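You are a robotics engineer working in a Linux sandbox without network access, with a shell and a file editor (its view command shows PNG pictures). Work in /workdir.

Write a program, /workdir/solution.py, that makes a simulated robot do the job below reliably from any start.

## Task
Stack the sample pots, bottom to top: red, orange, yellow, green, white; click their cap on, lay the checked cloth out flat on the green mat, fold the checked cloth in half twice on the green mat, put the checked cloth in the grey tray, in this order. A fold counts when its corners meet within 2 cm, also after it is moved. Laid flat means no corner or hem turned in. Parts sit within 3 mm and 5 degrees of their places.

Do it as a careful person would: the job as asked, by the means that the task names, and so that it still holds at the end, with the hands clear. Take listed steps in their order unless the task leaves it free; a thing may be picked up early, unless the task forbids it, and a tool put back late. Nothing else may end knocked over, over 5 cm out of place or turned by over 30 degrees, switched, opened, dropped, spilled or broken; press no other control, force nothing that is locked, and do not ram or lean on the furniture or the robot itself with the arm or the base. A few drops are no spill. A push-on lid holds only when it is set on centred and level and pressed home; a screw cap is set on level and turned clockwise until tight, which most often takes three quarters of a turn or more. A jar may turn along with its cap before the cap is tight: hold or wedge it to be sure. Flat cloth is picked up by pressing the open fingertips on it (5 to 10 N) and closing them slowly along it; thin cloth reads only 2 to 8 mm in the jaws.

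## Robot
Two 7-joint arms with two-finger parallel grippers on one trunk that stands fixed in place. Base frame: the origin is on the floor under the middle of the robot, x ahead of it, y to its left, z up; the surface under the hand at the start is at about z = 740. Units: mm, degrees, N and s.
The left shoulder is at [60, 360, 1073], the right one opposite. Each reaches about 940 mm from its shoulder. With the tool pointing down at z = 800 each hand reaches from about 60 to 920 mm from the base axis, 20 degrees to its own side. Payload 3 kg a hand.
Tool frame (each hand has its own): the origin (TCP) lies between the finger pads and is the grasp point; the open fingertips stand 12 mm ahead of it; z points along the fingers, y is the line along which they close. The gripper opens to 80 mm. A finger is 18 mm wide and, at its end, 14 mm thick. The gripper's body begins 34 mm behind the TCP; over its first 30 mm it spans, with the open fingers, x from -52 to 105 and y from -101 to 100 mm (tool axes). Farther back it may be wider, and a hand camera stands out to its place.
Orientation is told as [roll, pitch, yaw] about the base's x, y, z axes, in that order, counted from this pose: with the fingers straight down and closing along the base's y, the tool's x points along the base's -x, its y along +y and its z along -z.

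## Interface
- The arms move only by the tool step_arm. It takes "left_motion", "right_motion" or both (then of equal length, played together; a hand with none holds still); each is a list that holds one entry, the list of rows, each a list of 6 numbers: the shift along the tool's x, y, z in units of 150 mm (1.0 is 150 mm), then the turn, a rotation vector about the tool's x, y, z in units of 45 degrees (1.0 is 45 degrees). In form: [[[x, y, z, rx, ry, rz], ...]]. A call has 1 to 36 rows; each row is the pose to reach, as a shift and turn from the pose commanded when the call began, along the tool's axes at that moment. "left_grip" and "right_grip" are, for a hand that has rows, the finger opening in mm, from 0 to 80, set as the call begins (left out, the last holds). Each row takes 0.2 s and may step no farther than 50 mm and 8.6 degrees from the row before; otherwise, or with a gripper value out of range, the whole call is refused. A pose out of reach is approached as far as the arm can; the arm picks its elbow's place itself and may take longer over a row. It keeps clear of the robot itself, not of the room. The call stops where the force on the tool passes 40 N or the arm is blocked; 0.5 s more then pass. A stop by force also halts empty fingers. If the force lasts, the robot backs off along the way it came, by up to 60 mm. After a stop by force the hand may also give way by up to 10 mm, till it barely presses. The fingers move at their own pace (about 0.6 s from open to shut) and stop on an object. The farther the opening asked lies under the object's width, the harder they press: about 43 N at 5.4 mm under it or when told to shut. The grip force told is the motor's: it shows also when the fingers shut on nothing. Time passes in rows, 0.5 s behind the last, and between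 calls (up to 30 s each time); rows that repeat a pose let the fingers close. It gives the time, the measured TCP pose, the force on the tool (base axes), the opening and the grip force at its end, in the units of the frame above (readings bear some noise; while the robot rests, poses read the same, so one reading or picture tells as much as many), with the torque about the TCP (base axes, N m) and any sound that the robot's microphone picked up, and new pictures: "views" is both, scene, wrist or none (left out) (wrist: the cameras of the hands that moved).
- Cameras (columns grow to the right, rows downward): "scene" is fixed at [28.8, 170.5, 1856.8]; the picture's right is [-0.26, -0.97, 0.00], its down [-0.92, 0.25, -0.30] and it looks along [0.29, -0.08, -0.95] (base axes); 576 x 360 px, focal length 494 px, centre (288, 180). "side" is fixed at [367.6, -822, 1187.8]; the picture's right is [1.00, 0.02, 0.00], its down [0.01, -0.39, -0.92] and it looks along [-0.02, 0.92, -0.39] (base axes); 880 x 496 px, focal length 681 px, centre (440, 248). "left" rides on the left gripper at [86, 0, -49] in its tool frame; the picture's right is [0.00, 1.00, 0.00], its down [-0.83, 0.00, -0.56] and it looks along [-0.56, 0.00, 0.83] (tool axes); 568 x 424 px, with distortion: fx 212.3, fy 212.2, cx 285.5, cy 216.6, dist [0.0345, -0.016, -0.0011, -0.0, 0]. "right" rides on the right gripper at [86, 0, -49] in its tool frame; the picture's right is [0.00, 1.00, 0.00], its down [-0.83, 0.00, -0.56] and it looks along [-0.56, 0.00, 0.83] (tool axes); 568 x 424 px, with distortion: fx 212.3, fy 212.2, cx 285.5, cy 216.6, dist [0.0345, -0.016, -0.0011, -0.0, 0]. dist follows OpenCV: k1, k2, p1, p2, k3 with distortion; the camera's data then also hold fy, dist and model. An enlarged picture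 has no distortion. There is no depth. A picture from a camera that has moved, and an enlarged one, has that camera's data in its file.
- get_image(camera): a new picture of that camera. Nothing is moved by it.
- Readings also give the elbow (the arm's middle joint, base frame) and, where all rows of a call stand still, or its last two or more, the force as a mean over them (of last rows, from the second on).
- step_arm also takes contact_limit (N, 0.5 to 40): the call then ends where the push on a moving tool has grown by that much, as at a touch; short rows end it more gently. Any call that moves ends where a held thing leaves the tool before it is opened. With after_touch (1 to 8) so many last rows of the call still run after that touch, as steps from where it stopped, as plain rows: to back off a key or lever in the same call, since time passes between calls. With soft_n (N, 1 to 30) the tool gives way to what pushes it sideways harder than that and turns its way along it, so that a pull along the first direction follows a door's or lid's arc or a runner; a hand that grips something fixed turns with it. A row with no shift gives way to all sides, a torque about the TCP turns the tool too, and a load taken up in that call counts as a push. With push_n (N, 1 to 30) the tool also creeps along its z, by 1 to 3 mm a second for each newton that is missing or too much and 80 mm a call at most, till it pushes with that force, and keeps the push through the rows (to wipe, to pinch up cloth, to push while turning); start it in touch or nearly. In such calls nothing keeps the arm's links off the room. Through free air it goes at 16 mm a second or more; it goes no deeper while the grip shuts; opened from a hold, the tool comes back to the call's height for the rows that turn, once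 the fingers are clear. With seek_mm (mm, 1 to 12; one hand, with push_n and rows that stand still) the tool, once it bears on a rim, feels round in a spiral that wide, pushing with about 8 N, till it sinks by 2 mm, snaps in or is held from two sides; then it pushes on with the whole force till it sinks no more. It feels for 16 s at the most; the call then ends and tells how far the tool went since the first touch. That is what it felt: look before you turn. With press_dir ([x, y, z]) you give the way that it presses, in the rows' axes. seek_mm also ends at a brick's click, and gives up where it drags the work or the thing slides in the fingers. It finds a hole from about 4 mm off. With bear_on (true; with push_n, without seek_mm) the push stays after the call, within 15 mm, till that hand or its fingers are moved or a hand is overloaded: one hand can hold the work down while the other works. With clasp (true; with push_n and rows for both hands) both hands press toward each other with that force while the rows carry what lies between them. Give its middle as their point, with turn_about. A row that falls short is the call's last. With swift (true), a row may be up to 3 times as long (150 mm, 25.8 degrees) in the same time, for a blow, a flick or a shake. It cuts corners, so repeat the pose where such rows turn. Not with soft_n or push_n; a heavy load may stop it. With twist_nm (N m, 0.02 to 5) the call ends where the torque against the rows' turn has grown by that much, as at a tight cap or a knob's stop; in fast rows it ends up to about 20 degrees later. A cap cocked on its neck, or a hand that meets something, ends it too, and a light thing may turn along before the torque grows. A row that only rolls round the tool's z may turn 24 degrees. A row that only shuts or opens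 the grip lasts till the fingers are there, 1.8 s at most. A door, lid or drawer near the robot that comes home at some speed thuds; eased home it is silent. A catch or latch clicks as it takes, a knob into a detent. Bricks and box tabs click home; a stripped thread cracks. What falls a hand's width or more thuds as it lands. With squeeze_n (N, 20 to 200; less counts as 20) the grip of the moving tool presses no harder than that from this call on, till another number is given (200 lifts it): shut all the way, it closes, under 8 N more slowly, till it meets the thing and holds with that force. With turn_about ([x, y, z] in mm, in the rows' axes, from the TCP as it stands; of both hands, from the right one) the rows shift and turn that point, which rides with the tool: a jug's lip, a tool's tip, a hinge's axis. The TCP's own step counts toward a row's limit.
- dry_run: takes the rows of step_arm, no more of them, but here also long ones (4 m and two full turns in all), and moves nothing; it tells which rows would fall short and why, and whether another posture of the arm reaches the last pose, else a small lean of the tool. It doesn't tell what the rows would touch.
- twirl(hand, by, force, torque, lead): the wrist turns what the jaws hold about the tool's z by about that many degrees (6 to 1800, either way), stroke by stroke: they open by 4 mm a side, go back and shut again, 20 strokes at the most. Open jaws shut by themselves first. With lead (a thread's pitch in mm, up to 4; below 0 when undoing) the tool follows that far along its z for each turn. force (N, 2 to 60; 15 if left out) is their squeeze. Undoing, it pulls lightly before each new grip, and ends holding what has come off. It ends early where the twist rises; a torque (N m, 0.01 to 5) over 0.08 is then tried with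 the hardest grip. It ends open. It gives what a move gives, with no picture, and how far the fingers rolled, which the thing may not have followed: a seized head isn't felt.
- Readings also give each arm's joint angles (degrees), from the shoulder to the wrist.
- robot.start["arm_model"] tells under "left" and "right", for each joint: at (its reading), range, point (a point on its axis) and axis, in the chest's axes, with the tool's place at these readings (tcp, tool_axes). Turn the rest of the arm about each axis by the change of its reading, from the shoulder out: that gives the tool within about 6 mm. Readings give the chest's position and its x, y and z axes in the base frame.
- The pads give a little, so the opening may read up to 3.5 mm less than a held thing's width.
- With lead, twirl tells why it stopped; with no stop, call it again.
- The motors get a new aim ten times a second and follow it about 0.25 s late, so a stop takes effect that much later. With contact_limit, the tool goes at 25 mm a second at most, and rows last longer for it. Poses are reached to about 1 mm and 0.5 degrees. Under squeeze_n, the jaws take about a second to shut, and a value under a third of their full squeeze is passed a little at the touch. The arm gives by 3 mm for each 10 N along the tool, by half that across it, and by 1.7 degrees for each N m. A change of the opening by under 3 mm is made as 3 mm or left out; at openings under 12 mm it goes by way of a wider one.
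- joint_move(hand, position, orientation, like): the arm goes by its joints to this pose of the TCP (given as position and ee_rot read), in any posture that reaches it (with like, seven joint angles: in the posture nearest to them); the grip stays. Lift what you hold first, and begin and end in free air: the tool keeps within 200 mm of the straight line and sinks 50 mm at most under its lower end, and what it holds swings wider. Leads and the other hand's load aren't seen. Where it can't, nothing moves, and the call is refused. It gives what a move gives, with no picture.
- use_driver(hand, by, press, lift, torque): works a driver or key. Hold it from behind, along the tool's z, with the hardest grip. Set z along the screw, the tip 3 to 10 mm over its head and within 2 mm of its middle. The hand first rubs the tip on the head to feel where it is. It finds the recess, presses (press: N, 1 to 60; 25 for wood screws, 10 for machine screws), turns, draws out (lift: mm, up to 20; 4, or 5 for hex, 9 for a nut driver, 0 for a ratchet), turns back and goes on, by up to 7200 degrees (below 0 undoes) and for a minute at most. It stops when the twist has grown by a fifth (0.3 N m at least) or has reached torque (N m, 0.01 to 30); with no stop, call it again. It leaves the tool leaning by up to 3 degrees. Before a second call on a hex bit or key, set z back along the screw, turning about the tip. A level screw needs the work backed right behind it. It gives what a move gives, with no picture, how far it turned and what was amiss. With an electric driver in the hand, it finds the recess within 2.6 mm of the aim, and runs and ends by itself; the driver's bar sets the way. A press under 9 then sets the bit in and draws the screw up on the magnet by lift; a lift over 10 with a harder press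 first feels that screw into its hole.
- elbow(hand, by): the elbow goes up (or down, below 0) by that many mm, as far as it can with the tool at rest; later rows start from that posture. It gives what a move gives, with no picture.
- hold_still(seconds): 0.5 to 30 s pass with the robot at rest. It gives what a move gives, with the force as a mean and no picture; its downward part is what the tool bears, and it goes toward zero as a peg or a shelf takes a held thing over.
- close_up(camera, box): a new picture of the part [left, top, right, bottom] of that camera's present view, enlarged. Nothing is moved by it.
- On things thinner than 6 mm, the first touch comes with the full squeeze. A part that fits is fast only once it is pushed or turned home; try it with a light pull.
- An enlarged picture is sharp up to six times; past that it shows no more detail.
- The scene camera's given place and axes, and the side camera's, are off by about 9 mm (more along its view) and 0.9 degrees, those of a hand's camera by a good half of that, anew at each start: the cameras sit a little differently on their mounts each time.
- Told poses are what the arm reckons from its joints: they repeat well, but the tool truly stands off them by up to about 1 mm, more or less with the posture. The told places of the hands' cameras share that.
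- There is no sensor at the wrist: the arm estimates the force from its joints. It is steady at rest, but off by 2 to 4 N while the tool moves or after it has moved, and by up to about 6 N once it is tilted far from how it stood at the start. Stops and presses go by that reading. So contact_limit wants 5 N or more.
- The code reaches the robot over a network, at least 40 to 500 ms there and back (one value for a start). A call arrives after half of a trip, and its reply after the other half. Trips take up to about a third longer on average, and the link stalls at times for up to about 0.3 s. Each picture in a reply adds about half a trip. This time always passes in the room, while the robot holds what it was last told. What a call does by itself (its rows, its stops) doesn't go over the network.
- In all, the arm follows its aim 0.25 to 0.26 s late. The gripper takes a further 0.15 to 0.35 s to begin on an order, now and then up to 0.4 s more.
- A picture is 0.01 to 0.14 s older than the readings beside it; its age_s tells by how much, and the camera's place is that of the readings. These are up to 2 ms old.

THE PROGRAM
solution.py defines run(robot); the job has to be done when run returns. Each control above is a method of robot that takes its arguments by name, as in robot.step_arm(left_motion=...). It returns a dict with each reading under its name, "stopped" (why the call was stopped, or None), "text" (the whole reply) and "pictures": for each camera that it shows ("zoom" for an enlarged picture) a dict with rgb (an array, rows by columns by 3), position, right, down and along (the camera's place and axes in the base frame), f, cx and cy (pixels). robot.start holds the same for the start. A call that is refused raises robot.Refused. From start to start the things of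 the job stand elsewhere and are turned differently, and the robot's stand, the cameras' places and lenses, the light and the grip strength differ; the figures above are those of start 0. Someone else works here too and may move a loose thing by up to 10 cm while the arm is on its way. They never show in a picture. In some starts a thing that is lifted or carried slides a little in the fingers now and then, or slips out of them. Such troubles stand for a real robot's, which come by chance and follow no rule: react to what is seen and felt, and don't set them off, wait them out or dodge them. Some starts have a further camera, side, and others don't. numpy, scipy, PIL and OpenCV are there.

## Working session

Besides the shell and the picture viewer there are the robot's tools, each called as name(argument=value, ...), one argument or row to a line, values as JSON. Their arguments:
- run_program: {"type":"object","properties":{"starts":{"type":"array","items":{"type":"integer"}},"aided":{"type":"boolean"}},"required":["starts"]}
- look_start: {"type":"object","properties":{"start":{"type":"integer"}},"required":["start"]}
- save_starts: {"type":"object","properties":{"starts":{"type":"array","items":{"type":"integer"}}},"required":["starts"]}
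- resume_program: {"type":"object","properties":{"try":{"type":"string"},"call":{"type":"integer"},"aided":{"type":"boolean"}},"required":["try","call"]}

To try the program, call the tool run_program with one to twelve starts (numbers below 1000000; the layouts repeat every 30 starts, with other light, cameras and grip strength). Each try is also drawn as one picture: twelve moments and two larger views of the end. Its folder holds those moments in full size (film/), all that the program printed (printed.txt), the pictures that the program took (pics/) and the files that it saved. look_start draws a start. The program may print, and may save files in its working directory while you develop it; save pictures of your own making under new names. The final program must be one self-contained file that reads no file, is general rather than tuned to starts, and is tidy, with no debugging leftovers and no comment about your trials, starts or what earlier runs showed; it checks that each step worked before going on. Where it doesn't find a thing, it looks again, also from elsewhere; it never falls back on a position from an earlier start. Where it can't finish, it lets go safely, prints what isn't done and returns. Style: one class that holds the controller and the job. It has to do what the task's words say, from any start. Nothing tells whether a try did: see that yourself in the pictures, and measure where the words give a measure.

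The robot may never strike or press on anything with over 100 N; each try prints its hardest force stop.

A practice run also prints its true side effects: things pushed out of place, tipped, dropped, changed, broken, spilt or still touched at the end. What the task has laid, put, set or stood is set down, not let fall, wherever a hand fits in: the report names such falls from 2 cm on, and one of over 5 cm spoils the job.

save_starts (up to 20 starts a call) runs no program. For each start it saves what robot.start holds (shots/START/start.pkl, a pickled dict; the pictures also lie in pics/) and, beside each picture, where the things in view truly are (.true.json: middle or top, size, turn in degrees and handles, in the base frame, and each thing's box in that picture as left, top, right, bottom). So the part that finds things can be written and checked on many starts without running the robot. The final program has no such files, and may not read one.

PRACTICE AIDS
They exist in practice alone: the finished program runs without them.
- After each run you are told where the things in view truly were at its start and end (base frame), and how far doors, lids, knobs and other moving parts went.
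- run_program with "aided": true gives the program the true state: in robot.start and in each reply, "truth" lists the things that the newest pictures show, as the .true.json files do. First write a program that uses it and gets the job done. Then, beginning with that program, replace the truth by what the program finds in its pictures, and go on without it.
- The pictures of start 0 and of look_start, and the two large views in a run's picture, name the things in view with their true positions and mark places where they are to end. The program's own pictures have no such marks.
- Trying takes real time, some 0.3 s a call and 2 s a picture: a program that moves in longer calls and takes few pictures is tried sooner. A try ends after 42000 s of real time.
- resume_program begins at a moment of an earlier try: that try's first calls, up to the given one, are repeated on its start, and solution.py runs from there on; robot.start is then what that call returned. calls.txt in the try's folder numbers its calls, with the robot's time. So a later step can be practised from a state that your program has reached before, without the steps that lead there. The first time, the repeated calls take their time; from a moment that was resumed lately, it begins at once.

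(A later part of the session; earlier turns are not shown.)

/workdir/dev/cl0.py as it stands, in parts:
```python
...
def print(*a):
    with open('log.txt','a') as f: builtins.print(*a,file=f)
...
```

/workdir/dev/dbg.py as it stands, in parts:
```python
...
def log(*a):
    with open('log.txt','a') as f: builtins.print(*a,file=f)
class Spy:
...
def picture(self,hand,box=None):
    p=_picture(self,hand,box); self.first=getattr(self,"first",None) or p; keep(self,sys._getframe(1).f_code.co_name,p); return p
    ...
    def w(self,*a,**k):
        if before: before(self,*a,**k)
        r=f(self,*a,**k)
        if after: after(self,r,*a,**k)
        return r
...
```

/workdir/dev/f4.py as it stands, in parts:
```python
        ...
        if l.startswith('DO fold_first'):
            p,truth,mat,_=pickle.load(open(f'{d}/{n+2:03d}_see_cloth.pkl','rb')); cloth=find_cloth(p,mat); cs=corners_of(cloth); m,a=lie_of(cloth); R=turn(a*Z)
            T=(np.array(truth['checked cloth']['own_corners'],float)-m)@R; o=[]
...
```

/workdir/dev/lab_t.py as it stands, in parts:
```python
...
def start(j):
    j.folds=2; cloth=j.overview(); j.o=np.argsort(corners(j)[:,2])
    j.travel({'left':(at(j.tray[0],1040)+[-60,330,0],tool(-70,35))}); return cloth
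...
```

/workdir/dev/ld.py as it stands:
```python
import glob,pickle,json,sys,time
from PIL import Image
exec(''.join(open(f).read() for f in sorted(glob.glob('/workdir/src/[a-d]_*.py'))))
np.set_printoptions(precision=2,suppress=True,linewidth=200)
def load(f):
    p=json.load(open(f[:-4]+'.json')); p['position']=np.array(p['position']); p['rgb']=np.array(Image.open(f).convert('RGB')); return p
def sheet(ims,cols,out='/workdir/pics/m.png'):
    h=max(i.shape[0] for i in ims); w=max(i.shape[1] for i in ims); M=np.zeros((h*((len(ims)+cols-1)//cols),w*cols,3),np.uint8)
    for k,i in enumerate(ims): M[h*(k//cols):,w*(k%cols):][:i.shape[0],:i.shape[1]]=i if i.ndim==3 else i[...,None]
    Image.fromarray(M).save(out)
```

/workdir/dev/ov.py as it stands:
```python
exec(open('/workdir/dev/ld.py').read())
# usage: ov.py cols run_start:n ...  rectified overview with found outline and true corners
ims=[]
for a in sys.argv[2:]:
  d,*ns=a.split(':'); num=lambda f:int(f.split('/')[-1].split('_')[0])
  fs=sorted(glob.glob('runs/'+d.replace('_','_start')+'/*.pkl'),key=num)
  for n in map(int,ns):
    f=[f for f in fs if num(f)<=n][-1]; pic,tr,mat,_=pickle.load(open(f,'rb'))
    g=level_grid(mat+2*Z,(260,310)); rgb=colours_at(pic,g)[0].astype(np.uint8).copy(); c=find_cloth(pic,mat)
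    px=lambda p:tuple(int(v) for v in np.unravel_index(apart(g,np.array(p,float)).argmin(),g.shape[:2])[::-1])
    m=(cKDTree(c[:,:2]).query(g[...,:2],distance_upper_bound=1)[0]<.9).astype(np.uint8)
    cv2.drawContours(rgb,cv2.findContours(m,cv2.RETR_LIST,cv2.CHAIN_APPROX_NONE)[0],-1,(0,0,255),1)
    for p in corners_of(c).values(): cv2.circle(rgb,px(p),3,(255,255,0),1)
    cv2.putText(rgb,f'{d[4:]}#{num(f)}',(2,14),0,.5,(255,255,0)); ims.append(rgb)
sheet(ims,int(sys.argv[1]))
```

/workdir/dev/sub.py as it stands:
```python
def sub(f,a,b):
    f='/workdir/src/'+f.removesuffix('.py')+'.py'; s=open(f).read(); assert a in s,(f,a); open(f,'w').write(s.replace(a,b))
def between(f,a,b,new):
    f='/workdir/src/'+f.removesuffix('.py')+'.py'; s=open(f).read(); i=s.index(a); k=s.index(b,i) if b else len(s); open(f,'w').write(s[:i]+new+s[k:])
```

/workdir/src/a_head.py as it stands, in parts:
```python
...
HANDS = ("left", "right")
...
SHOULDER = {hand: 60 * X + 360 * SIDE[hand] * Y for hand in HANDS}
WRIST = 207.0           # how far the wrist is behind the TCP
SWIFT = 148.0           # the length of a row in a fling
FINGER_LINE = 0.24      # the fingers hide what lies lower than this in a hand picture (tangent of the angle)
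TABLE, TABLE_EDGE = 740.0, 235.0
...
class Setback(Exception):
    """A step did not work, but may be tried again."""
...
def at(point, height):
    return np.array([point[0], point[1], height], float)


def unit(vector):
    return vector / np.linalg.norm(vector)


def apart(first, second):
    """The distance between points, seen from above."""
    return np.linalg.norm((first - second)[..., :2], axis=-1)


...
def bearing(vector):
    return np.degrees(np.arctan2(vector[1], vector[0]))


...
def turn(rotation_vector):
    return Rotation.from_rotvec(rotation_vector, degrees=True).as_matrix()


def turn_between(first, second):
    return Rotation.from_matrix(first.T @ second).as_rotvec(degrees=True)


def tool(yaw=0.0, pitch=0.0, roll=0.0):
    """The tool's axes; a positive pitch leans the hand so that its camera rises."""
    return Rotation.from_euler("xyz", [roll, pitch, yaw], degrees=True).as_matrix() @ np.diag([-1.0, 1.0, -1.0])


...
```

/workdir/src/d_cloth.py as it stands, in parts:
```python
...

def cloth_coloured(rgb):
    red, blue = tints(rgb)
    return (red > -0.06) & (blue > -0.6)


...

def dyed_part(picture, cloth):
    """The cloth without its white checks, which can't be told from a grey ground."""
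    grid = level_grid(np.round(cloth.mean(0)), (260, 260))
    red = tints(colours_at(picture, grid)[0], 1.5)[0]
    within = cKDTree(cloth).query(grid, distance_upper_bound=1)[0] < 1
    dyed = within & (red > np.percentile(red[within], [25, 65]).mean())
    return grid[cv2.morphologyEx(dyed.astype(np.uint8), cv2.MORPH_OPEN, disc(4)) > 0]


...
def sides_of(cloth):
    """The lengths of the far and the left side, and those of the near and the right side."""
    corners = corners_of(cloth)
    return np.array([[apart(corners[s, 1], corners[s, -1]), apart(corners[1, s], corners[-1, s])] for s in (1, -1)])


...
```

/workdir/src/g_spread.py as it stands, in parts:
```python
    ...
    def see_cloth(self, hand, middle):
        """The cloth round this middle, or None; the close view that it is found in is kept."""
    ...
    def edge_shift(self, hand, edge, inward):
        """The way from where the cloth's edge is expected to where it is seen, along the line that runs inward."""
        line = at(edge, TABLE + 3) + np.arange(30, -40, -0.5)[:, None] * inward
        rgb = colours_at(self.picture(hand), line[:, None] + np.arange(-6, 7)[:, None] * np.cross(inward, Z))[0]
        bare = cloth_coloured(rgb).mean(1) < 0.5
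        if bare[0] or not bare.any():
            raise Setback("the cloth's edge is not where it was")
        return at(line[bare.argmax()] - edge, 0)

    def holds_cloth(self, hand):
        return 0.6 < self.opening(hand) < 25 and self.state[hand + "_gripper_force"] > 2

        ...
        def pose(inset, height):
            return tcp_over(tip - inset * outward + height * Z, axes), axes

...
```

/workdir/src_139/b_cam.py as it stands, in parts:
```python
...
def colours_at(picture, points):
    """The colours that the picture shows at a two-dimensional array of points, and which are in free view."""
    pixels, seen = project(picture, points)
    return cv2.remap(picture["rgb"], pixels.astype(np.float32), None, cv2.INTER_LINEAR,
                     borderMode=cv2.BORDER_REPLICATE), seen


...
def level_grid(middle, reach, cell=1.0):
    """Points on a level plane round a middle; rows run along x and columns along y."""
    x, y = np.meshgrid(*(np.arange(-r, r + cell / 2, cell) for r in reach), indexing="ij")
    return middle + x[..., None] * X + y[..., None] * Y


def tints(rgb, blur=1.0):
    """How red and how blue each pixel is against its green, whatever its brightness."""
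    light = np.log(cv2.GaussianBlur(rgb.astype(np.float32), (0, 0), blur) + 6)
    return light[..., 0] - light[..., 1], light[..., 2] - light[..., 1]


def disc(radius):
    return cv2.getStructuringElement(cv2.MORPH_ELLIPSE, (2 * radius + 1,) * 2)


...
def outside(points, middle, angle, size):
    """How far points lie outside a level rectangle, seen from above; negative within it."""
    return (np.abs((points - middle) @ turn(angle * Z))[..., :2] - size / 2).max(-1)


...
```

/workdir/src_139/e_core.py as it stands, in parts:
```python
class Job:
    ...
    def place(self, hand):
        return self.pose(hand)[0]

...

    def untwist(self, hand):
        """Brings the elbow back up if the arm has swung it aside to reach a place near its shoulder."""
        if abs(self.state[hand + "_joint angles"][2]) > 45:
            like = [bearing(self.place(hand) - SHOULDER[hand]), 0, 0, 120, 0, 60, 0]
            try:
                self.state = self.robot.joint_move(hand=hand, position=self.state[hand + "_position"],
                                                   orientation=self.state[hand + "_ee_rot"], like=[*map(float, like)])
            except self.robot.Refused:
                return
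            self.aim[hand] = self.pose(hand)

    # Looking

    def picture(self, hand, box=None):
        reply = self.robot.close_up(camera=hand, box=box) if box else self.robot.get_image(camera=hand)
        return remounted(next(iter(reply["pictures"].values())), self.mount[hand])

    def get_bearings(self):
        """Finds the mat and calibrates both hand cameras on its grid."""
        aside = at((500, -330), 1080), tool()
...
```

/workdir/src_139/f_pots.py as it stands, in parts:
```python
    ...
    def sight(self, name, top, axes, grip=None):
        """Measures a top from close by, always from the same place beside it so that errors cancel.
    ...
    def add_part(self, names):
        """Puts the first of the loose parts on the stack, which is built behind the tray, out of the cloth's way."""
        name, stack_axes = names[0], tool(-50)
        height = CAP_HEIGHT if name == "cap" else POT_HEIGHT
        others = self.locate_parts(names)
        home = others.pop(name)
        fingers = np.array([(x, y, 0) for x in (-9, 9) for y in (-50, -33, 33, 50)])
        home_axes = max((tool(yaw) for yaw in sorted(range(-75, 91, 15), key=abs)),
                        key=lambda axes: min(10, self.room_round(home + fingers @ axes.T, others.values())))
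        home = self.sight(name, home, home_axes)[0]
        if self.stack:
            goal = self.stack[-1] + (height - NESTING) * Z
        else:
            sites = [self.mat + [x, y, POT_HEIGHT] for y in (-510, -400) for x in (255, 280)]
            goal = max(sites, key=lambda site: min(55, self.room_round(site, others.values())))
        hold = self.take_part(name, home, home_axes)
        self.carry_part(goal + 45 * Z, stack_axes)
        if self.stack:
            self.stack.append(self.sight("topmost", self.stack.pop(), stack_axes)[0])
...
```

```bash
cd /workdir; cut -c1-260 runs/145_start243/log.txt | sed -n 14,75p; cat runs/145_start243/printed.txt | tail -30
```

```text
#21 32.9 survey<locate_parts r[ 478.4 -227.7 1039.9] [ 0.1 28.1  0.3] F0.1 o80.0 g0 j3=-4 
#23 34.9 sight<add_part r[ 448.5 -130.6  850. ] [-0.1  0.3 30. ] F1.5 o80.0 g0 j3=4 
sight red [-0.5  0.8  0. ] 0.2
#25 36.6 take_part<add_part r[ 404.3 -154.8  797.9] [ 0.   0.2 30. ] F0.1 o64.0 g0 j3=1 
#26 38.5 take_part<add_part r[ 404.8 -154.6  772.3] [ 0.   0.2 30. ] F3.1 o64.0 g0 j3=1 
#27 40.3 take_part<add_part r[ 404.7 -154.6  772.3] [ 0.   0.2 30. ] F3.1 o51.9 g21 j3=1 
#28 41.7 take_part<add_part r[ 404.7 -154.4  824. ] [ 0.   0.2 30.1] F-0.8 o51.9 g21 j3=2 
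#29 45.2 carry_part<add_part r[ 754.1 -317.1  824.7] [  0.    0.3 -49.8] F0.5 o51.9 g22 j3=-14 
#30 46.4 lower_part<add_part r[ 753.3 -317.1  790.1] [  0.    0.3 -49.7] F2.2 o51.9 g21 j3=-13 
#31 50.2 lower_part<add_part r[ 754.1 -317.3  772.3] [  0.    0.3 -49.7] F1.5 o51.9 g20 j3=-13 stopped in row 17 (right hand): 
short 0.0
#32 51.6 release_part<add_part r[ 753.  -317.4  772.2] [  0.    0.3 -49.7] F0.4 o65.9 g0 j3=-13 
#33 52.8 release_part<add_part r[ 752.3 -317.4  821.8] [ -0.1   0.3 -49.8] F-0.1 o65.9 g0 j3=-14 
#34 53.7 sight<add_part r[ 784.2 -355.1  850.9] [ -0.2  -0.1 -50.2] F-1.0 o65.9 g0 j3=-15 
sight red [-0.3 -0.4  0. ] 0.3
#36 57.2 survey<locate_parts r[ 476.7 -225.2 1039. ] [-0.2 27.7 -0.4] F1.1 o79.8 g0 j3=-5 
#38 60.0 sight<add_part r[ 344.9 -341.3  850.6] [ -0.3  -0.1 -44.7] F1.0 o79.8 g0 j3=-62 
sight orange [-2.2 -1.   0. ] 0.5
#40 61.5 take_part<add_part r[ 338.5 -335.6  846. ] [ -0.3   0.  -45.2] F-0.9 o63.8 g0 j3=-65 right hand out of reach, : row 1 (row 1: the arm would meet the robot's body; short by 9.0 mm and 0.0 degrees)
#41 62.5 take_part<add_part r[ 338.8 -335.7  845.2] [ -0.3   0.  -45.2] F-1.4 o63.8 g0 j3=-65 right hand out of reach, : row 2 (row 2: the arm would meet the robot's body; short by 7.0 mm and 0.0 degrees)
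#42 64.7 take_part<add_part r[ 338.  -335.6  845.2] [ -0.3   0.  -44.8] F-0.3 o0.0 g16 j3=-65 
SETBACK the orange part is not in the jaws
#43 66.4 release_part<set_aside r[ 338.  -335.6  845.2] [ -0.3   0.  -44.8] F0.2 o66.4 g0 j3=-65 
#44 67.5 release_part<set_aside r[ 337.6 -336.1  895.3] [ -0.3  -0.1 -44.8] F1.1 o66.4 g0 j3=-58 
#45 70.0 survey<locate_parts r[ 476.8 -226.6 1040.6] [-0.1 28.1  0.3] F-1.9 o80.0 g0 j3=-86 
#46 73.4 untwist<survey r[ 477.  -226.1 1040.3] [-0.1 28.2  0.3] F0.5 o80.0 g0 j3=-13 
#48 76.2 sight<add_part r[ 345.1 -342.4  850.3] [  0.1  -0.1 -45. ] F1.7 o80.0 g0 j3=-62 
sight orange [-2.3 -0.9  0. ] 0.3
#50 77.6 take_part<add_part r[ 339.8 -337.   846.2] [  0.1   0.  -45. ] F-2.4 o64.0 g0 j3=-65 right hand out of reach, : row 1 (row 1: the arm would meet the robot's body; short by 11.0 mm and 0.0 degrees)
#51 78.6 take_part<add_part r[ 339.2 -336.2  845.6] [  0.1   0.  -45. ] F1.1 o64.0 g0 j3=-65 right hand out of reach, : row 2 (row 2: the arm would meet the robot's body; short by 7.0 mm and 0.0 degrees)
#52 80.8 take_part<add_part r[ 339.2 -336.1  845.6] [  0.1   0.  -45. ] F0.8 o0.0 g16 j3=-65 
SETBACK the orange part is not in the jaws
#53 82.5 release_part<set_aside r[ 339.2 -336.1  845.6] [  0.1   0.  -45. ] F1.1 o65.9 g0 j3=-65 
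#54 83.7 release_part<set_aside r[ 338.5 -337.1  895.9] [  0.1  -0.1 -45. ] F0.6 o65.9 g0 j3=-58 
#55 86.0 survey<locate_parts r[ 478.4 -227.9 1040.6] [ 0.3 28.   0.4] F-1.4 o80.0 g0 j3=-86 
#56 89.4 untwist<survey r[ 478.6 -227.6 1040.8] [ 0.4 27.9  0.4] F1.2 o80.0 g0 j3=-10 
#58 92.2 sight<add_part r[ 344.6 -341.8  850.1] [ -0.2   0.  -44.9] F-1.2 o80.0 g0 j3=-62 
sight orange [-2.3 -0.7  0. ] 0.2
#60 93.7 take_part<add_part r[ 338.4 -337.4  846.5] [ -0.2   0.  -44.9] F1.3 o64.0 g0 j3=-65 right hand out of reach, : row 1 (row 1: the arm would meet the robot's body; short by 11.0 mm and 0.0 degrees)
#61 94.6 take_part<add_part r[ 338.3 -337.3  845.7] [ -0.2   0.  -44.9] F1.7 o64.0 g0 j3=-65 right hand out of reach, : row 2 (row 2: the arm would meet the robot's body; short by 7.0 mm and 0.0 degrees)
#62 96.5 take_part<add_part r[ 338.3 -337.3  845.7] [ -0.2   0.  -44.9] F1.7 o0.0 g16 j3=-65 
SETBACK the orange part is not in the jaws
#63 98.3 release_part<set_aside r[ 338.3 -337.3  845.7] [ -0.2   0.  -44.9] F1.8 o66.1 g0 j3=-65 
#64 99.5 release_part<set_aside r[ 338.1 -336.7  895.8] [ -0.1   0.  -44.9] F0.5 o66.1 g0 j3=-58 
#65 101.8 survey<locate_parts r[ 478.4 -227.2 1040.8] [ 0.2 28.   0.3] F-1.0 o80.0 g0 j3=-86 
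#66 105.2 untwist<survey r[ 478.4 -227.4 1040.8] [ 0.3 28.2  0.3] F-0.2 o80.0 g0 j3=-13 
#68 107.9 sight<add_part r[ 345.7 -341.5  850. ] [  0.1  -0.4 -45.1] F2.3 o80.0 g0 j3=-62 
sight orange [-2.4 -1.1  0. ] 0.5
#70 109.3 take_part<add_part r[ 339.3 -336.   845.8] [  0.   -0.3 -45. ] F-0.5 o64.0 g0 j3=-65 right hand out of reach, : row 1 (row 1: the arm would meet the robot's body; short by 9.0 mm and 0.0 degrees)
#71 110.1 take_part<add_part r[ 339.4 -336.   845.8] [  0.   -0.3 -45. ] F-0.7 o64.0 g0 j3=-65 right hand out of reach, : row 1 (row 1: the arm would meet the robot's body; short by 4.0 mm and 0.0 degrees)
#72 112.0 take_part<add_part r[ 339.4 -336.   845.8] [  0.   -0.3 -45. ] F-0.7 o0.0 g16 j3=-65 
SETBACK the orange part is not in the jaws
#73 113.8 release_part<set_aside r[ 339.4 -336.   845.8] [  0.   -0.3 -45. ] F-0.6 o66.6 g0 j3=-65 
#74 114.9 release_part<set_aside r[ 339.  -336.1  895.5] [  0.   -0.3 -45. ] F1.0 o66.6 g0 j3=-58 
#75 117.3 survey<locate_parts r[ 477.8 -227.2 1040. ] [ 0.2 28.4  0.4] F0.1 o80.0 g0 j3=-87 
#76 120.6 untwist<survey r[ 477.8 -227.3 1039.8] [ 0.1 28.5  0.6] F-0.2 o80.0 g0 j3=-9 
#78 123.5 sight<add_part r[ 344.2 -342.   849.6] [  0.   -0.2 -45.3] F1.8 o80.0 g0 j3=-62 
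sight orange [-2.3  0.1  0. ] 0.6
#80 125.0 take_part<add_part r[ 339.2 -336.3  845.8] [  0.   -0.1 -45.4] F-0.7 o64.0 g0 j3=-66 right hand out of reach, : row 1 (row 1: the arm would meet the robot's body; short by 11.0 mm and 0.0 degrees)
#81 125.7 take_part<add_part r[ 339.2 -336.3  845.8] [  0.   -0.1 -45.4] F-0.5 o64.0 g0 j3=-66 right hand out of reach, : row 1 (row 1: the arm would meet the robot's body; short by 4.0 mm and 0.0 degrees)
#82 127.9 take_part<add_part r[ 339.2 -336.4  845.8] [  0.   -0.1 -45.4] F-0.6 o0.0 g17 j3=-66 
SETBACK the orange part is not in the jaws
Stopped, because the orange part could not be stacked. Not done: stacking and capping the pots; laying out and folding the cloth, and putting it in the tray.
```

```bash
cd /workdir; ls shots; python3 - <<'E'
import json,glob
for s in sorted(glob.glob('shots/*'),key=lambda s:int(s[6:])):
    T={}
    for f in glob.glob(s+'/pics/*.true.json'):
        d=json.load(open(f))
        for t in (d if isinstance(d,list) else d.get('things',d)):
            if 'pot' in t['name'] or 'cap' in t['name'] or 'mat' in t['name']: T[t['name']]=[int(v) for v in (t.get('middle') or t.get('top'))[:2]]
    print(s[6:],{k[:6]:v for k,v in sorted(T.items())})
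E
```

```text
0
1
10
11
12
13
14
15
16
17
18
19
2
3
30
31
32
33
34
35
36
37
38
39
4
40
41
42
43
44
45
46
47
48
49
5
6
7
8
9Traceback (most recent call last):
  File "<stdin>", line 7, in <module>
TypeError: 'NoneType' object is not subscriptable
```

```bash
cd /workdir; python3 - <<'E'
import json,glob,math
for s in sorted(glob.glob('shots/*'),key=lambda s:int(s[6:]))[:24]:
    T={}
    for f in glob.glob(s+'/pics/*.true.json'):
        d=json.load(open(f))
        for t in (d if isinstance(d,list) else d.get('things',d)):
            p=t.get('middle') or t.get('top')
            if p and ('pot' in t['name'] or 'cap' in t['name'] or 'mat' in t['name']): T[t['name']]=[int(v) for v in p[:2]]+[int(math.hypot(p[0]-60,p[1]+360))]
    print(s[6:],*[f'{k[:5]}{v}' for k,v in sorted(T.items())])
E
python3 - <<'E'
import pickle,numpy as np
s=pickle.load(open('/workdir/shots/0/start.pkl','rb')); print(s['arm_model']['right'])
E
grep -h -A3 "take_part<add_part" runs/*_start{3,33,63,93,123,153,183,213}/log.txt 2>/dev/null| grep take_part | awk '{print}' | cut -c1-150 | grep -E "r\[ 3[0-3]" | head -40
```

```text
0 green[498, 295, 787]
1 green[498, 295, 787]
2 green[498, 295, 787]
3 green[498, 195, 707]
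4 green[498, 295, 787]
5 green[498, 295, 787]
6 green[498, 295, 787]
7
8 green[498, 345, 829]
9
10 green[498, 195, 707]
11 green[498, 395, 872]
12 green[498, 295, 787]
13 green[498, 295, 787]
14 green[498, 295, 787]
15 green[498, 195, 707]
16 green[498, 295, 787]
17 green[498, 245, 746]
18 green[498, 295, 787]
19 green[498, 395, 872]
30 green[498, 295, 787]
31 green[498, 295, 787]
32 green[498, 295, 787]
33 green[498, 195, 707]
{'at': [22.71, -1.88, 5.24, 127.75, 0.19, 54.13, 27.76], 'range': [[-164.0, 164.0], [-99.0, 99.0], [-164.0, 164.0], [6.0, 174.0], [-164.0, 164.0], [-33.0, 179.0], [-209.0, 119.0]], 'point': [[60.0, -360.0, 0.0], [60.0, -360.0, 0.0], [50.4, -364.0, 315.8], [123.3, -325.4, 318.5], [441.1, -157.3, 160.4], [441.1, -157.3, 160.4], [518.9, -116.3, 53.3]], 'axis': [[0.0, 0.0, 1.0], [-0.3861, 0.9225, 0.0], [-0.0303, -0.0127, 0.9995], [-0.4686, 0.8834, -0.003], [0.7167, 0.3782, -0.586], [-0.4668, 0.8843, -0.0002], [0.0, -0.0003, -1.0]], 'slides': [False, False, False, False, False, False, False], 'tcp': [518.9, -116.3, -46.7], 'tool_axes': [[-1.0, -0.0012, 0.0], [-0.0012, 1.0, -0.0003], [0.0, -0.0003, -1.0]]}
#40 64.2 take_part<add_part r[ 309.4 -307.2  832. ] [ 0.2  0.  30.2] F-0.5 o63.8 j3=90 right hand out of reach, : row 3 (row 3: joint 4 at its end (1 
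#41 67.9 take_part<add_part r[ 306.3 -307.6  775.9] [ 0.1  0.  30.2] F-1.1 o63.8 j3=110 
#42 69.7 take_part<add_part r[ 306.2 -307.5  775.9] [ 0.2  0.1 29.7] F-0.7 o51.3 j3=110 
#43 71.2 take_part<add_part r[ 307.8 -307.4  827.9] [ 0.1  0.  30. ] F-0.2 o51.3 j3=92 
#91 143.3 take_part<add_part r[ 311.9 -147.8  802.7] [0.1 0.1 0.1] F0.2 o63.8 j3=102 
#92 145.3 take_part<add_part r[ 311.7 -147.   776.5] [0.1 0.1 0.1] F0.2 o63.8 j3=107 
#93 147.1 take_part<add_part r[ 311.7 -146.9  776.6] [0.1 0.1 0.1] F0.2 o50.5 j3=107 
#94 148.6 take_part<add_part r[ 311.9 -147.4  829.2] [0.1 0.1 0.1] F-0.8 o50.5 j3=96 
#108 169.9 take_part<add_part r[ 307.6 -231.2  780. ] [0.1 0.4 0. ] F0.6 o63.8 j3=108 
#109 171.3 take_part<add_part r[ 308.  -231.3  764.8] [0.  0.4 0. ] F0.9 o63.8 j3=112 
#110 173.2 take_part<add_part r[ 308.  -231.2  764.8] [0.  0.4 0. ] F0.8 o50.5 j3=112 
#111 174.6 take_part<add_part r[ 308.  -231.9  816.9] [0.  0.3 0. ] F0.2 o50.5 j3=100 
#40 66.8 take_part<add_part r[ 307.1 -306.4  798.4] [  0.    0.  -45.1] F-1.1 o63.8 j3=102 
#41 68.8 take_part<add_part r[ 306.3 -306.9  773. ] [  0.    0.  -45.1] F0.5 o63.8 j3=111 
#42 70.7 take_part<add_part r[ 306.3 -306.8  773. ] [  0.    0.  -45.1] F0.4 o51.7 j3=111 
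#43 72.2 take_part<add_part r[ 306.7 -307.2  824.3] [  0.    0.  -45.1] F-0.8 o51.7 j3=93 
#92 152.5 take_part<add_part r[ 313.  -146.1  798.3] [  0.1   0.1 -30. ] F0.2 o63.8 j3=22 
#93 154.6 take_part<add_part r[ 313.3 -146.8  772.7] [  0.1   0.2 -30. ] F-0.8 o63.8 j3=9 
#94 156.4 take_part<add_part r[ 313.3 -146.9  772.8] [  0.1   0.2 -30. ] F-0.7 o50.5 j3=9 
#95 157.8 take_part<add_part r[ 313.1 -147.   824.2] [  0.1   0.2 -30. ] F-0.4 o50.5 j3=40 
#109 183.2 take_part<add_part r[ 311.5 -231.1  774.5] [-0.3  0.  -0.2] F-0.7 o63.5 j3=118 
#110 184.9 take_part<add_part r[ 311.1 -231.2  757.5] [-0.4  0.  -0.2] F-0.7 o63.5 j3=123 
#111 186.7 take_part<add_part r[ 311.1 -231.1  757.8] [-0.3  0.  -0.2] F-0.9 o50.9 j3=123 
#112 188.1 take_part<add_part r[ 311.5 -231.4  809.9] [-0.3  0.  -0.2] F-0.9 o50.9 j3=99 
#40 74.4 take_part<add_part r[ 306.5 -305.9  796.7] [ -0.2  -0.2 -44.9] F1.8 o64.0 g0 j3=102 
#41 76.6 take_part<add_part r[ 307.3 -306.4  770.7] [ -0.2  -0.1 -44.9] F1.1 o64.0 g0 j3=112 
#42 78.6 take_part<add_part r[ 307.2 -306.3  770.7] [ -0.2  -0.1 -44.9] F1.0 o51.5 g43 j3=112 
#43 80.2 take_part<add_part r[ 307.1 -306.1  823.4] [ -0.2  -0.1 -44.9] F-2.1 o51.5 g43 j3=91 
#92 172.2 take_part<add_part r[ 314.4 -146.2  797.8] [ -0.4   0.1 -29.9] F0.9 o64.0 g0 j3=19 
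#93 174.4 take_part<add_part r[ 314.  -147.   772.5] [ -0.4   0.1 -29.9] F1.3 o64.0 g0 j3=6 
#94 176.5 take_part<add_part r[ 313.8 -146.9  772.8] [ -0.3   0.1 -29.9] F1.9 o50.3 g42 j3=6 
#95 178.2 take_part<add_part r[ 313.4 -146.7  824.3] [ -0.3   0.2 -29.8] F-2.8 o50.3 g43 j3=30 
#109 207.0 take_part<add_part r[ 313.1 -228.6  773.4] [ 0.2 -0.2 -0.4] F-0.6 o64.0 g0 j3=118 
#110 208.6 take_part<add_part r[ 313.1 -230.9  757.9] [-0.2 -0.1  0.2] F0.3 o64.0 g0 j3=122 
#111 210.6 take_part<add_part r[ 313.  -230.8  758. ] [-0.2 -0.1  0.2] F0.2 o50.7 g43 j3=122 
#112 212.2 take_part<add_part r[ 312.8 -230.7  809.9] [-0.2 -0.1  0.2] F-1.9 o50.7 g42 j3=99 
#40 70.4 take_part<add_part r[ 306.1 -306.4  797.9] [ -0.2  -0.1 -45.2] F-1.4 o64.0 g0 j3=-77 
#41 72.5 take_part<add_part r[ 305.8 -305.7  771.6] [ -0.2  -0.1 -45.2] F0.4 o64.0 g0 j3=-69 
#42 74.4 take_part<add_part r[ 305.8 -305.7  771.7] [ -0.2  -0.1 -45.2] F0.4 o51.5 g21 j3=-69 
#43 75.9 take_part<add_part r[ 306.2 -306.5  823.8] [ -0.3   0.  -45.2] F-0.5 o51.5 g21 j3=-86 
```

```bash
cd /workdir; cat > dev/ik.py <<'E'
exec(open('/workdir/dev/ld.py').read())
S=pickle.load(open('/workdir/shots/0/start.pkl','rb'))['arm_model']
def fk(h,q):
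    m=S[h]; R=np.eye(3); t=np.zeros(3); P=[]
    for a,p,ax,v in zip(m['at'],m['point'],m['axis'],q):
        p=np.array(p); r=turn(unit(np.array(ax))*(v-a)); P.append(R@p+t+1073*Z); t=t+R@(p-r@p); R=R@r
    return R@m['tcp']+t+1073*Z,R@np.array(m['tool_axes']).T,P
def ik(h,p,ax,like):
    lo,hi=np.array(S[h]['range']).T
    def res(q):
        a,b,_=fk(h,q); return np.r_[a-p,5*turn_between(b,ax),.01*(q-like)]
    o=optimize.least_squares(res,np.clip(like,lo+1,hi-1),bounds=(lo,hi)); return o.x,np.abs(o.fun[:6]).max()
E
python3 - <<'E'
exec(open('/workdir/dev/ik.py').read())
for p,ax in (((306,-307,772),tool(-45)),((345,-341,850),tool(-45)),((306,-307,900),tool(0)),((478,-228,1040),tool(0,28)),((398,-295,1040),tool(0,28))):
  for like in ([-80,30,100,170,0,70,0],[-60,20,60,150,0,70,0],[-60,20,60,120,0,60,0],[0,0,0,120,0,60,0]):
    q,e=ik('right',np.array(p),ax,np.array(like,float)); print(p,q.round(),round(e,1),fk('right',q)[2][3].round())
E
```

```text
(306, -307, 772) [-82. -26. 122. 168.  95.  22.  -9.] 0.0 [ 106. -175. 1338.]
(306, -307, 772) [ 28.  12. -30. 174. -52.  -8.  96.] 0.0 [ 201. -332. 1366.]
(306, -307, 772) [ 28.  12. -30. 174. -52.  -8.  96.] 0.0 [ 201. -332. 1366.]
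(306, -307, 772) [ -4.  12.  30. 174.  52.  -8.  19.] 0.0 [ 200. -327. 1366.]
(345, -341, 850) [-134.   20.  123.  174.  -45.   24.   78.] 0.0 [  66. -454. 1386.]
(345, -341, 850) [-38. -19.  56. 174.  44.  23.  20.] 0.0 [  54. -269. 1387.]
(345, -341, 850) [-38. -19.  56. 174.  44.  23.  20.] 0.0 [  54. -269. 1387.]
(345, -341, 850) [-37. -19.  55. 174.  43.  23.  21.] 0.0 [  55. -272. 1387.]
(306, -307, 900) [-111.   99.   97.  174.  -83.  100.   63.] 1.7 [  23. -682. 1034.]
(306, -307, 900) [-111.   99.   97.  174.  -83.  100.   63.] 1.7 [  23. -682. 1034.]
(306, -307, 900) [-44. -99.  83. 174.  83. 100. -38.] 1.7 [-107.  -82. 1034.]
(306, -307, 900) [-44. -99.  83. 174.  83. 100. -38.] 1.7 [-107.  -82. 1034.]
(478, -228, 1040) [-75.  11.  92. 121.  -2.  86.  21.] 0.0 [ 155. -395. 1384.]
(478, -228, 1040) [-53.  -0.  67. 121.   7.  86.  12.] 0.0 [ 139. -338. 1389.]
(478, -228, 1040) [-53.  -0.  67. 121.   7.  86.  12.] 0.0 [ 139. -338. 1389.]
(478, -228, 1040) [  7.  -0.   7. 121.   7.  86.  12.] 0.0 [ 139. -340. 1389.]
(398, -295, 1040) [-107.   33.  121.  137.  -16.   88.   30.] 0.0 [  90. -510. 1362.]
(398, -295, 1040) [-42. -23.  47. 137.  16.  88.  -6.] 0.0 [  45. -266. 1385.]
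(398, -295, 1040) [-42. -23.  47. 137.  16.  88.  -6.] 0.0 [  45. -266. 1385.]
(398, -295, 1040) [  4. -16.   4. 138.   5.  85.   6.] 0.0 [  53. -355. 1399.]
```

```bash
cd /workdir; python3 - <<'E'
exec(open('dev/sub.py').read())
between('e_core','    def untwist','    # Looking','''    def take_posture(self, hand, like):
        """Brings the arm as near to these joint angles as it can be with the hand where it is."""
        with suppress(self.robot.Refused):
            self.state = self.robot.joint_move(hand=hand, position=self.state[hand + "_position"],
                                               orientation=self.state[hand + "_ee_rot"], like=[*map(float, like)])
            self.aim[hand] = self.pose(hand)

    def untwist(self, hand):
        """Brings the elbow back up if the arm has swung it aside to reach a place near its shoulder."""
        if abs(self.state[hand + "_joint angles"][2]) > 45:
            self.take_posture(hand, (bearing(self.place(hand) - SHOULDER[hand]), 0, 0, 120, 0, 60, 0))

''')
sub('f_pots','''        home = self.sight(name, home, home_axes)[0]
''','''        if apart(home, SHOULDER["right"]) < 315:
            self.take_posture("right", ELBOW_OUT)
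        home = self.sight(name, home, home_axes)[0]
''')
sub('a_head','''SWIFT = 148.0 ''','''ELBOW_OUT = (-90, 25, 105, 125, -10, 85, 25)  # the right arm's joints for reaching in close to its shoulder
SWIFT = 148.0 ''')
between('d_cloth','def cloth_coloured','def dyed_part','''def cloth_coloured(picture, grid):
    """Which points of a grid of mm are near a red check and as red as a white one; the pink checks tell the light."""
    rgb, seen = colours_at(picture, grid)
    red, blue = tints(rgb)
    checked = (cv2.dilate((seen & (red > 0.6) & (blue > -0.6)).astype(np.uint8), disc(30)) > 0) & seen & (blue > -0.6)
    pale = red[checked & (0 < red) & (red < 0.6)]
    return checked & (red > np.percentile(pale, 65) - 0.37) if len(pale) else checked


def find_cloth(picture, mat):
    """The largest patch of cloth colour, or None."""
    grid = level_grid(mat + 2 * Z, (330, 400))
    patches = ndimage.label(cv2.morphologyEx(cloth_coloured(picture, grid).astype(np.uint8), cv2.MORPH_OPEN, disc(2)))[0]
    sizes = np.bincount(patches.ravel(), minlength=2)[1:]
    return grid[ndimage.binary_fill_holes(patches == 1 + sizes.argmax())] if sizes.max() > 8000 else None


''')
between('g_spread','        line = at(edge, TABLE + 3)','    def holds_cloth','''        grid = at(edge, TABLE + 3) + level_grid(0 * Z, (70, 50)) @ turn(bearing(-inward) * Z).T
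        bare = cloth_coloured(self.picture(hand), grid)[40:110, 44:57].mean(1) < 0.5
        if bare[0] or not bare.any():
            raise Setback("the cloth's edge is not where it was")
        return (30.25 - bare.argmax()) * inward

''')
E
sed -n '/def edge_shift/,/def holds_cloth/p' src_139/g_spread.py
cat > dev/es.py <<'E'
exec(open('/workdir/dev/ld.py').read())
D=[];ims=[]
for f in sorted(glob.glob('runs/145*/*edge_shift.pkl')+glob.glob('runs/121*/*edge_shift.pkl')):
    pic,tr,mat,poses=pickle.load(open(f,'rb'))
    h=min(HANDS,key=lambda h:np.linalg.norm(poses[h][0]-pic['position'])); p,ax=poses[h]; tip=at(p+12*ax[:,2],TABLE+3); y=unit(at(ax[:,1],0))
    def old(edge,inward):
        line = edge + np.arange(30, -40, -0.5)[:, None] * inward
        r,b=tints(colours_at(pic, line[:, None] + np.arange(-6, 7)[:, None] * np.cross(inward, Z))[0])
        bare=((r>-.06)&(b>-.6)).mean(1)<.5
        return None if bare[0] or not bare.any() else (line[bare.argmax()]-edge)@inward
    def new(edge,inward):
        grid = edge + level_grid(0 * Z, (70, 50)) @ turn(bearing(-inward) * Z).T
        m=cloth_coloured(pic, grid); bare = m[40:110, 44:57].mean(1) < 0.5
        new.im=np.hstack([colours_at(pic,grid)[0],m[...,None].repeat(3,2)*255]).astype(np.uint8)
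        return None if bare[0] or not bare.any() else 30.25-bare.argmax()
    for s in (1,-1):
        a=old(tip-11*s*y,s*y)
        if a is not None:
            b=new(tip-11*s*y,s*y); D.append(99 if b is None else b-a)
            if abs(D[-1])>2: print(f,a,b); ims.append(new.im)
print(len(D),np.percentile(D,[1,10,50,90,99])); sheet(ims,5)
E
python3 dev/es.py
```

```text
    def edge_shift(self, hand, edge, inward):
        """The way from where the cloth's edge is expected to where it is seen, along the line that runs inward."""
        line = at(edge, TABLE + 3) + np.arange(30, -40, -0.5)[:, None] * inward
        rgb = colours_at(self.picture(hand), line[:, None] + np.arange(-6, 7)[:, None] * np.cross(inward, Z))[0]
        bare = cloth_coloured(rgb).mean(1) < 0.5
        if bare[0] or not bare.any():
            raise Setback("the cloth's edge is not where it was")
        return at(line[bare.argmax()] - edge, 0)

    def holds_cloth(self, hand):
runs/121_start221/160_edge_shift.pkl 0.9999999999999897 4.25
runs/121_start221/493_edge_shift.pkl 5.999999999999999 10.25
319 [-1.25 -0.75 -0.25  0.25  1.16]
```

View /workdir/pics/m.png

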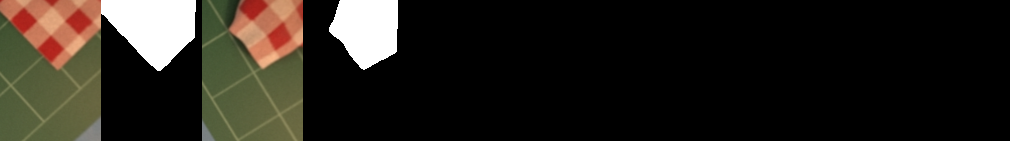

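```bash
cd /workdir; python3 dev/ev.py runs/145_start227; grep -n -B6 -A3 -E "intray" runs/145_start227/log.txt | cut -c1-220; cat dev/tv.py; python3 dev/ov.py 2 145_224:368 145_222:368
```

```text
145_start227 |#129 (18) fl cast#147 (36) sp480 (53) fl sp382 (93) lay#199 sp369 (98) u u (100) s (100) FOLD1#255 (51 m2,6) sf4 sf4 FOLD2#292 (26 m13) sf10 s (26 m12) sf10 dr (26 m12) sf9 PUT#356 (26 m14) FETCH#390 #420REDO 756.0 (14) fl cast#438 (41) (47) (49) sp482 (50) fl sp381 (82) lay#502 sp369 (100) u u (99) s s (99) s s (99) lay#577 sp369 (99) u u (100) s (100) s (100) FOLD1#639 #675GIVEUP practice time is over
388-#383 691.1 put_in_tray<tend_cloth r[ 647.3 -274.9  884.4] [-0.3  0.1 36.9] F-0.1 o34.2 g0 j3=25 
389-#384 692.4 let_go<put_down l[ 498.1  494.7 1048.8] [0.1 0.3 0.3] F0.7 o39.7 g0 j3=-35 r[ 647.  -275.1  884.4] [-0.2  0.1 36.9] F-0.1 o40.0 g0 j3=25 
390-#385 693.2 let_go<put_down l[ 498.1  494.7 1048.8] [0.1 0.3 0.3] F0.7 o39.7 g0 j3=-35 r[ 647.  -275.1  884.4] [-0.2  0.1 36.9] F-0.1 o40.0 g0 j3=25 
391-#386 694.3 park<check_tray l[ 498.1  494.7 1048.8] [0.1 0.3 0.3] F0.6 o39.7 g0 j3=-35 
392-#387 697.5 cloth_in_tray<check_tray r[ 548.4  -94.7 1033.3] [-0.3 20.1 -0.2] F-0.4 o80.0 g0 j3=32 
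393-cloth 0.367 [267 273 203 213] 0.943 [33, 21, 12] [[492, -102, 749], [494, -97, 745], [499, -92, 745], [500, -101, 756]] 0.26 top772 d[6, 7, 10, 12, 13, 14]
394:intray 0.199 [256 262 204 207] 0.539 [30, 23, 22] [[492, -102, 749], [494, -97, 745], [499, -92, 745], [500, -101, 756]] 0.26 top772 d[6, 7, 10, 12, 13, 14]
395-#390 701.1 second_view<check_tray r[488.1 -97.  873.5] [ -0.3   5.  -50.1] F0.6 o80.0 g0 j3=28 
396-DO take_from_tray
397-#392 704.1 hover<take_crease r[ 573.3 -194.5  849.9] [-0.3  0.2  0.3] F-1.0 o70.1 g0 j3=26 
exec(open('/workdir/dev/ld.py').read())
# usage: tv.py cell cols dir:from:to ...   rows of top views
cell=float(sys.argv[1]); cols=int(sys.argv[2]); ims=[]
for a in sys.argv[3:]:
    d,lo,hi=(a.split(':')+['9999'])[:3] if ':' in a else (a,0,9999)
    for f in sorted(glob.glob('runs/'+d.replace('_','_start')+'/*see_cloth.pkl')):
        n=int(f.split('/')[-1].split('_')[0])
        if not int(lo)<=n<=int(hi): continue
        p,T,mat,pose=pickle.load(open(f,'rb'))
        if 'dist' in p and np.any(p['dist']): continue
        g=level_grid(mat+2*Z,(240,310),cell); im=colours_at(dict(p,rgb=cv2.GaussianBlur(p['rgb'],(0,0),.5*cell)),g)[0].copy()
        for c in T.get('checked cloth',{}).get('own_corners',[]):
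            cv2.circle(im,(int((c[1]-g[0,0,1])/cell),int((c[0]-g[0,0,0])/cell)),2,(0,255,255),-1)
        cv2.putText(im,f"{d[4:]}#{n} {T.get('checked cloth',{}).get('lies_open','')}",(2,12),0,.45,(255,255,0)); ims.append(im)
    while cols>0 and len(ims)%cols: ims.append(ims[-1]*0)
sheet(ims,abs(cols))
```

View /workdir/pics/m.png

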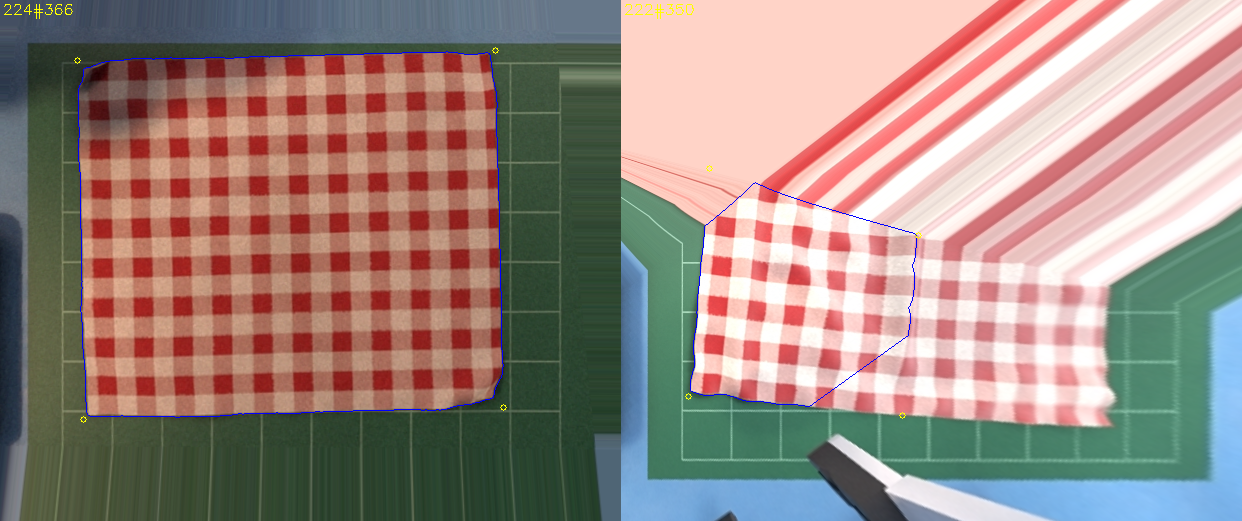

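```bash
cd /workdir; cat > dev/rc.py <<'E'
exec(open('/workdir/dev/ld.py').read())
R=[]
for d in sorted(glob.glob('runs/*')):
    if d[5:8] not in('081','096','113','121','145'): continue
    v=[];w=[]
    for f in sorted(glob.glob(d+'/*see_cloth.pkl')):
        pic,tr,mat,_=pickle.load(open(f,'rb')); t=tr.get('checked cloth')
        if t and t['lies_open']>.97:
            g=level_grid(mat+2*Z,(215,280),2); rgb,seen=colours_at(pic,g); r,b=tints(rgb,.5)
            c=np.array(t['own_corners'],np.float32)[:,:2]
            e=np.roll(c,-1,0)-c; n=np.c_[-e[:,1],e[:,0]]; n/=np.linalg.norm(n,axis=1)[:,None]; n*=np.sign(((c.mean(0)-c)*n).sum(1))[:,None]
            ins=((g[...,None,:2]-c)*n).sum(-1).min(-1)
            v.append(cv2.dilate(r.astype(np.float32),disc(15))[(ins>3)&seen].min())
    for f in sorted(glob.glob(d+'/*edge_shift.pkl')):
        pic,tr,mat,poses=pickle.load(open(f,'rb'))
        h=min(HANDS,key=lambda h:np.linalg.norm(poses[h][0]-pic['position'])); p,ax=poses[h]
        w.append(tints(colours_at(pic,level_grid(at(p,TABLE+3),(30,30)))[0])[0].max())
    if v: R.append([int(d[14:]),min(v),min(w+[9])])
R=np.array(R); print(R[np.argsort(R[:,1])][:8],R[np.argsort(R[:,2])][:8])
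E
python3 dev/rc.py
cat > dev/tr.py <<'E'
exec(open('/workdir/dev/ld.py').read())
import re
ims=[]
for d in sys.argv[2:]:
    L=open(d+'/log.txt').read().split('\n'); n=0
    for l in L:
        if l.startswith('STATE j.tray'): tray=eval(l[13:])
        if l.startswith('#'): n=int(l.split()[0][1:])
        if l.startswith('intray') and 'none' not in l:
            pic,tr,mat,_=pickle.load(open(f'{d}/{n+2:03d}_see_cloth.pkl','rb')); fl=at(tray[0],TABLE+4)
            c=find_cloth(pic,fl); dy=dyed_part(pic,c); g=level_grid(fl+2*Z,(150,170)); rgb=colours_at(pic,g)[0].copy()
            for pts,col in ((c,(0,0,255)),(dy,(0,255,0))):
                m=(cKDTree(pts[:,:2]).query(g[...,:2],distance_upper_bound=1)[0]<.9).astype(np.uint8)
                cv2.drawContours(rgb,cv2.findContours(m,cv2.RETR_EXTERNAL,cv2.CHAIN_APPROX_NONE)[0],-1,col,1)
            cv2.putText(rgb,f"{d[14:]}#{n} {l.split(',')[-1]} {sides_of(dy).T.ravel().astype(int)} o{outside(dy,*tray).max():.0f}",(2,14),0,.45,(255,255,0)); ims.append(rgb)
sheet(ims,int(sys.argv[1]))
E
python3 dev/tr.py 4 runs/145* runs/146* runs/147*
```

```text
[[166.     0.59   1.12]
 [225.     0.86   0.76]
 [214.     0.87   1.17]
 [213.     0.9    1.06]
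 [240.     0.9    1.  ]
 [163.     0.92   1.14]
 [229.     0.94   1.16]
 [183.     0.94   1.21]] [[158.     1.13   0.42]
 [225.     0.86   0.76]
 [192.     1.02   0.86]
 [184.     0.95   0.97]
 [189.     1.1    0.97]
 [197.     1.     0.99]
 [240.     0.9    1.  ]
 [228.     1.01   1.01]]
```

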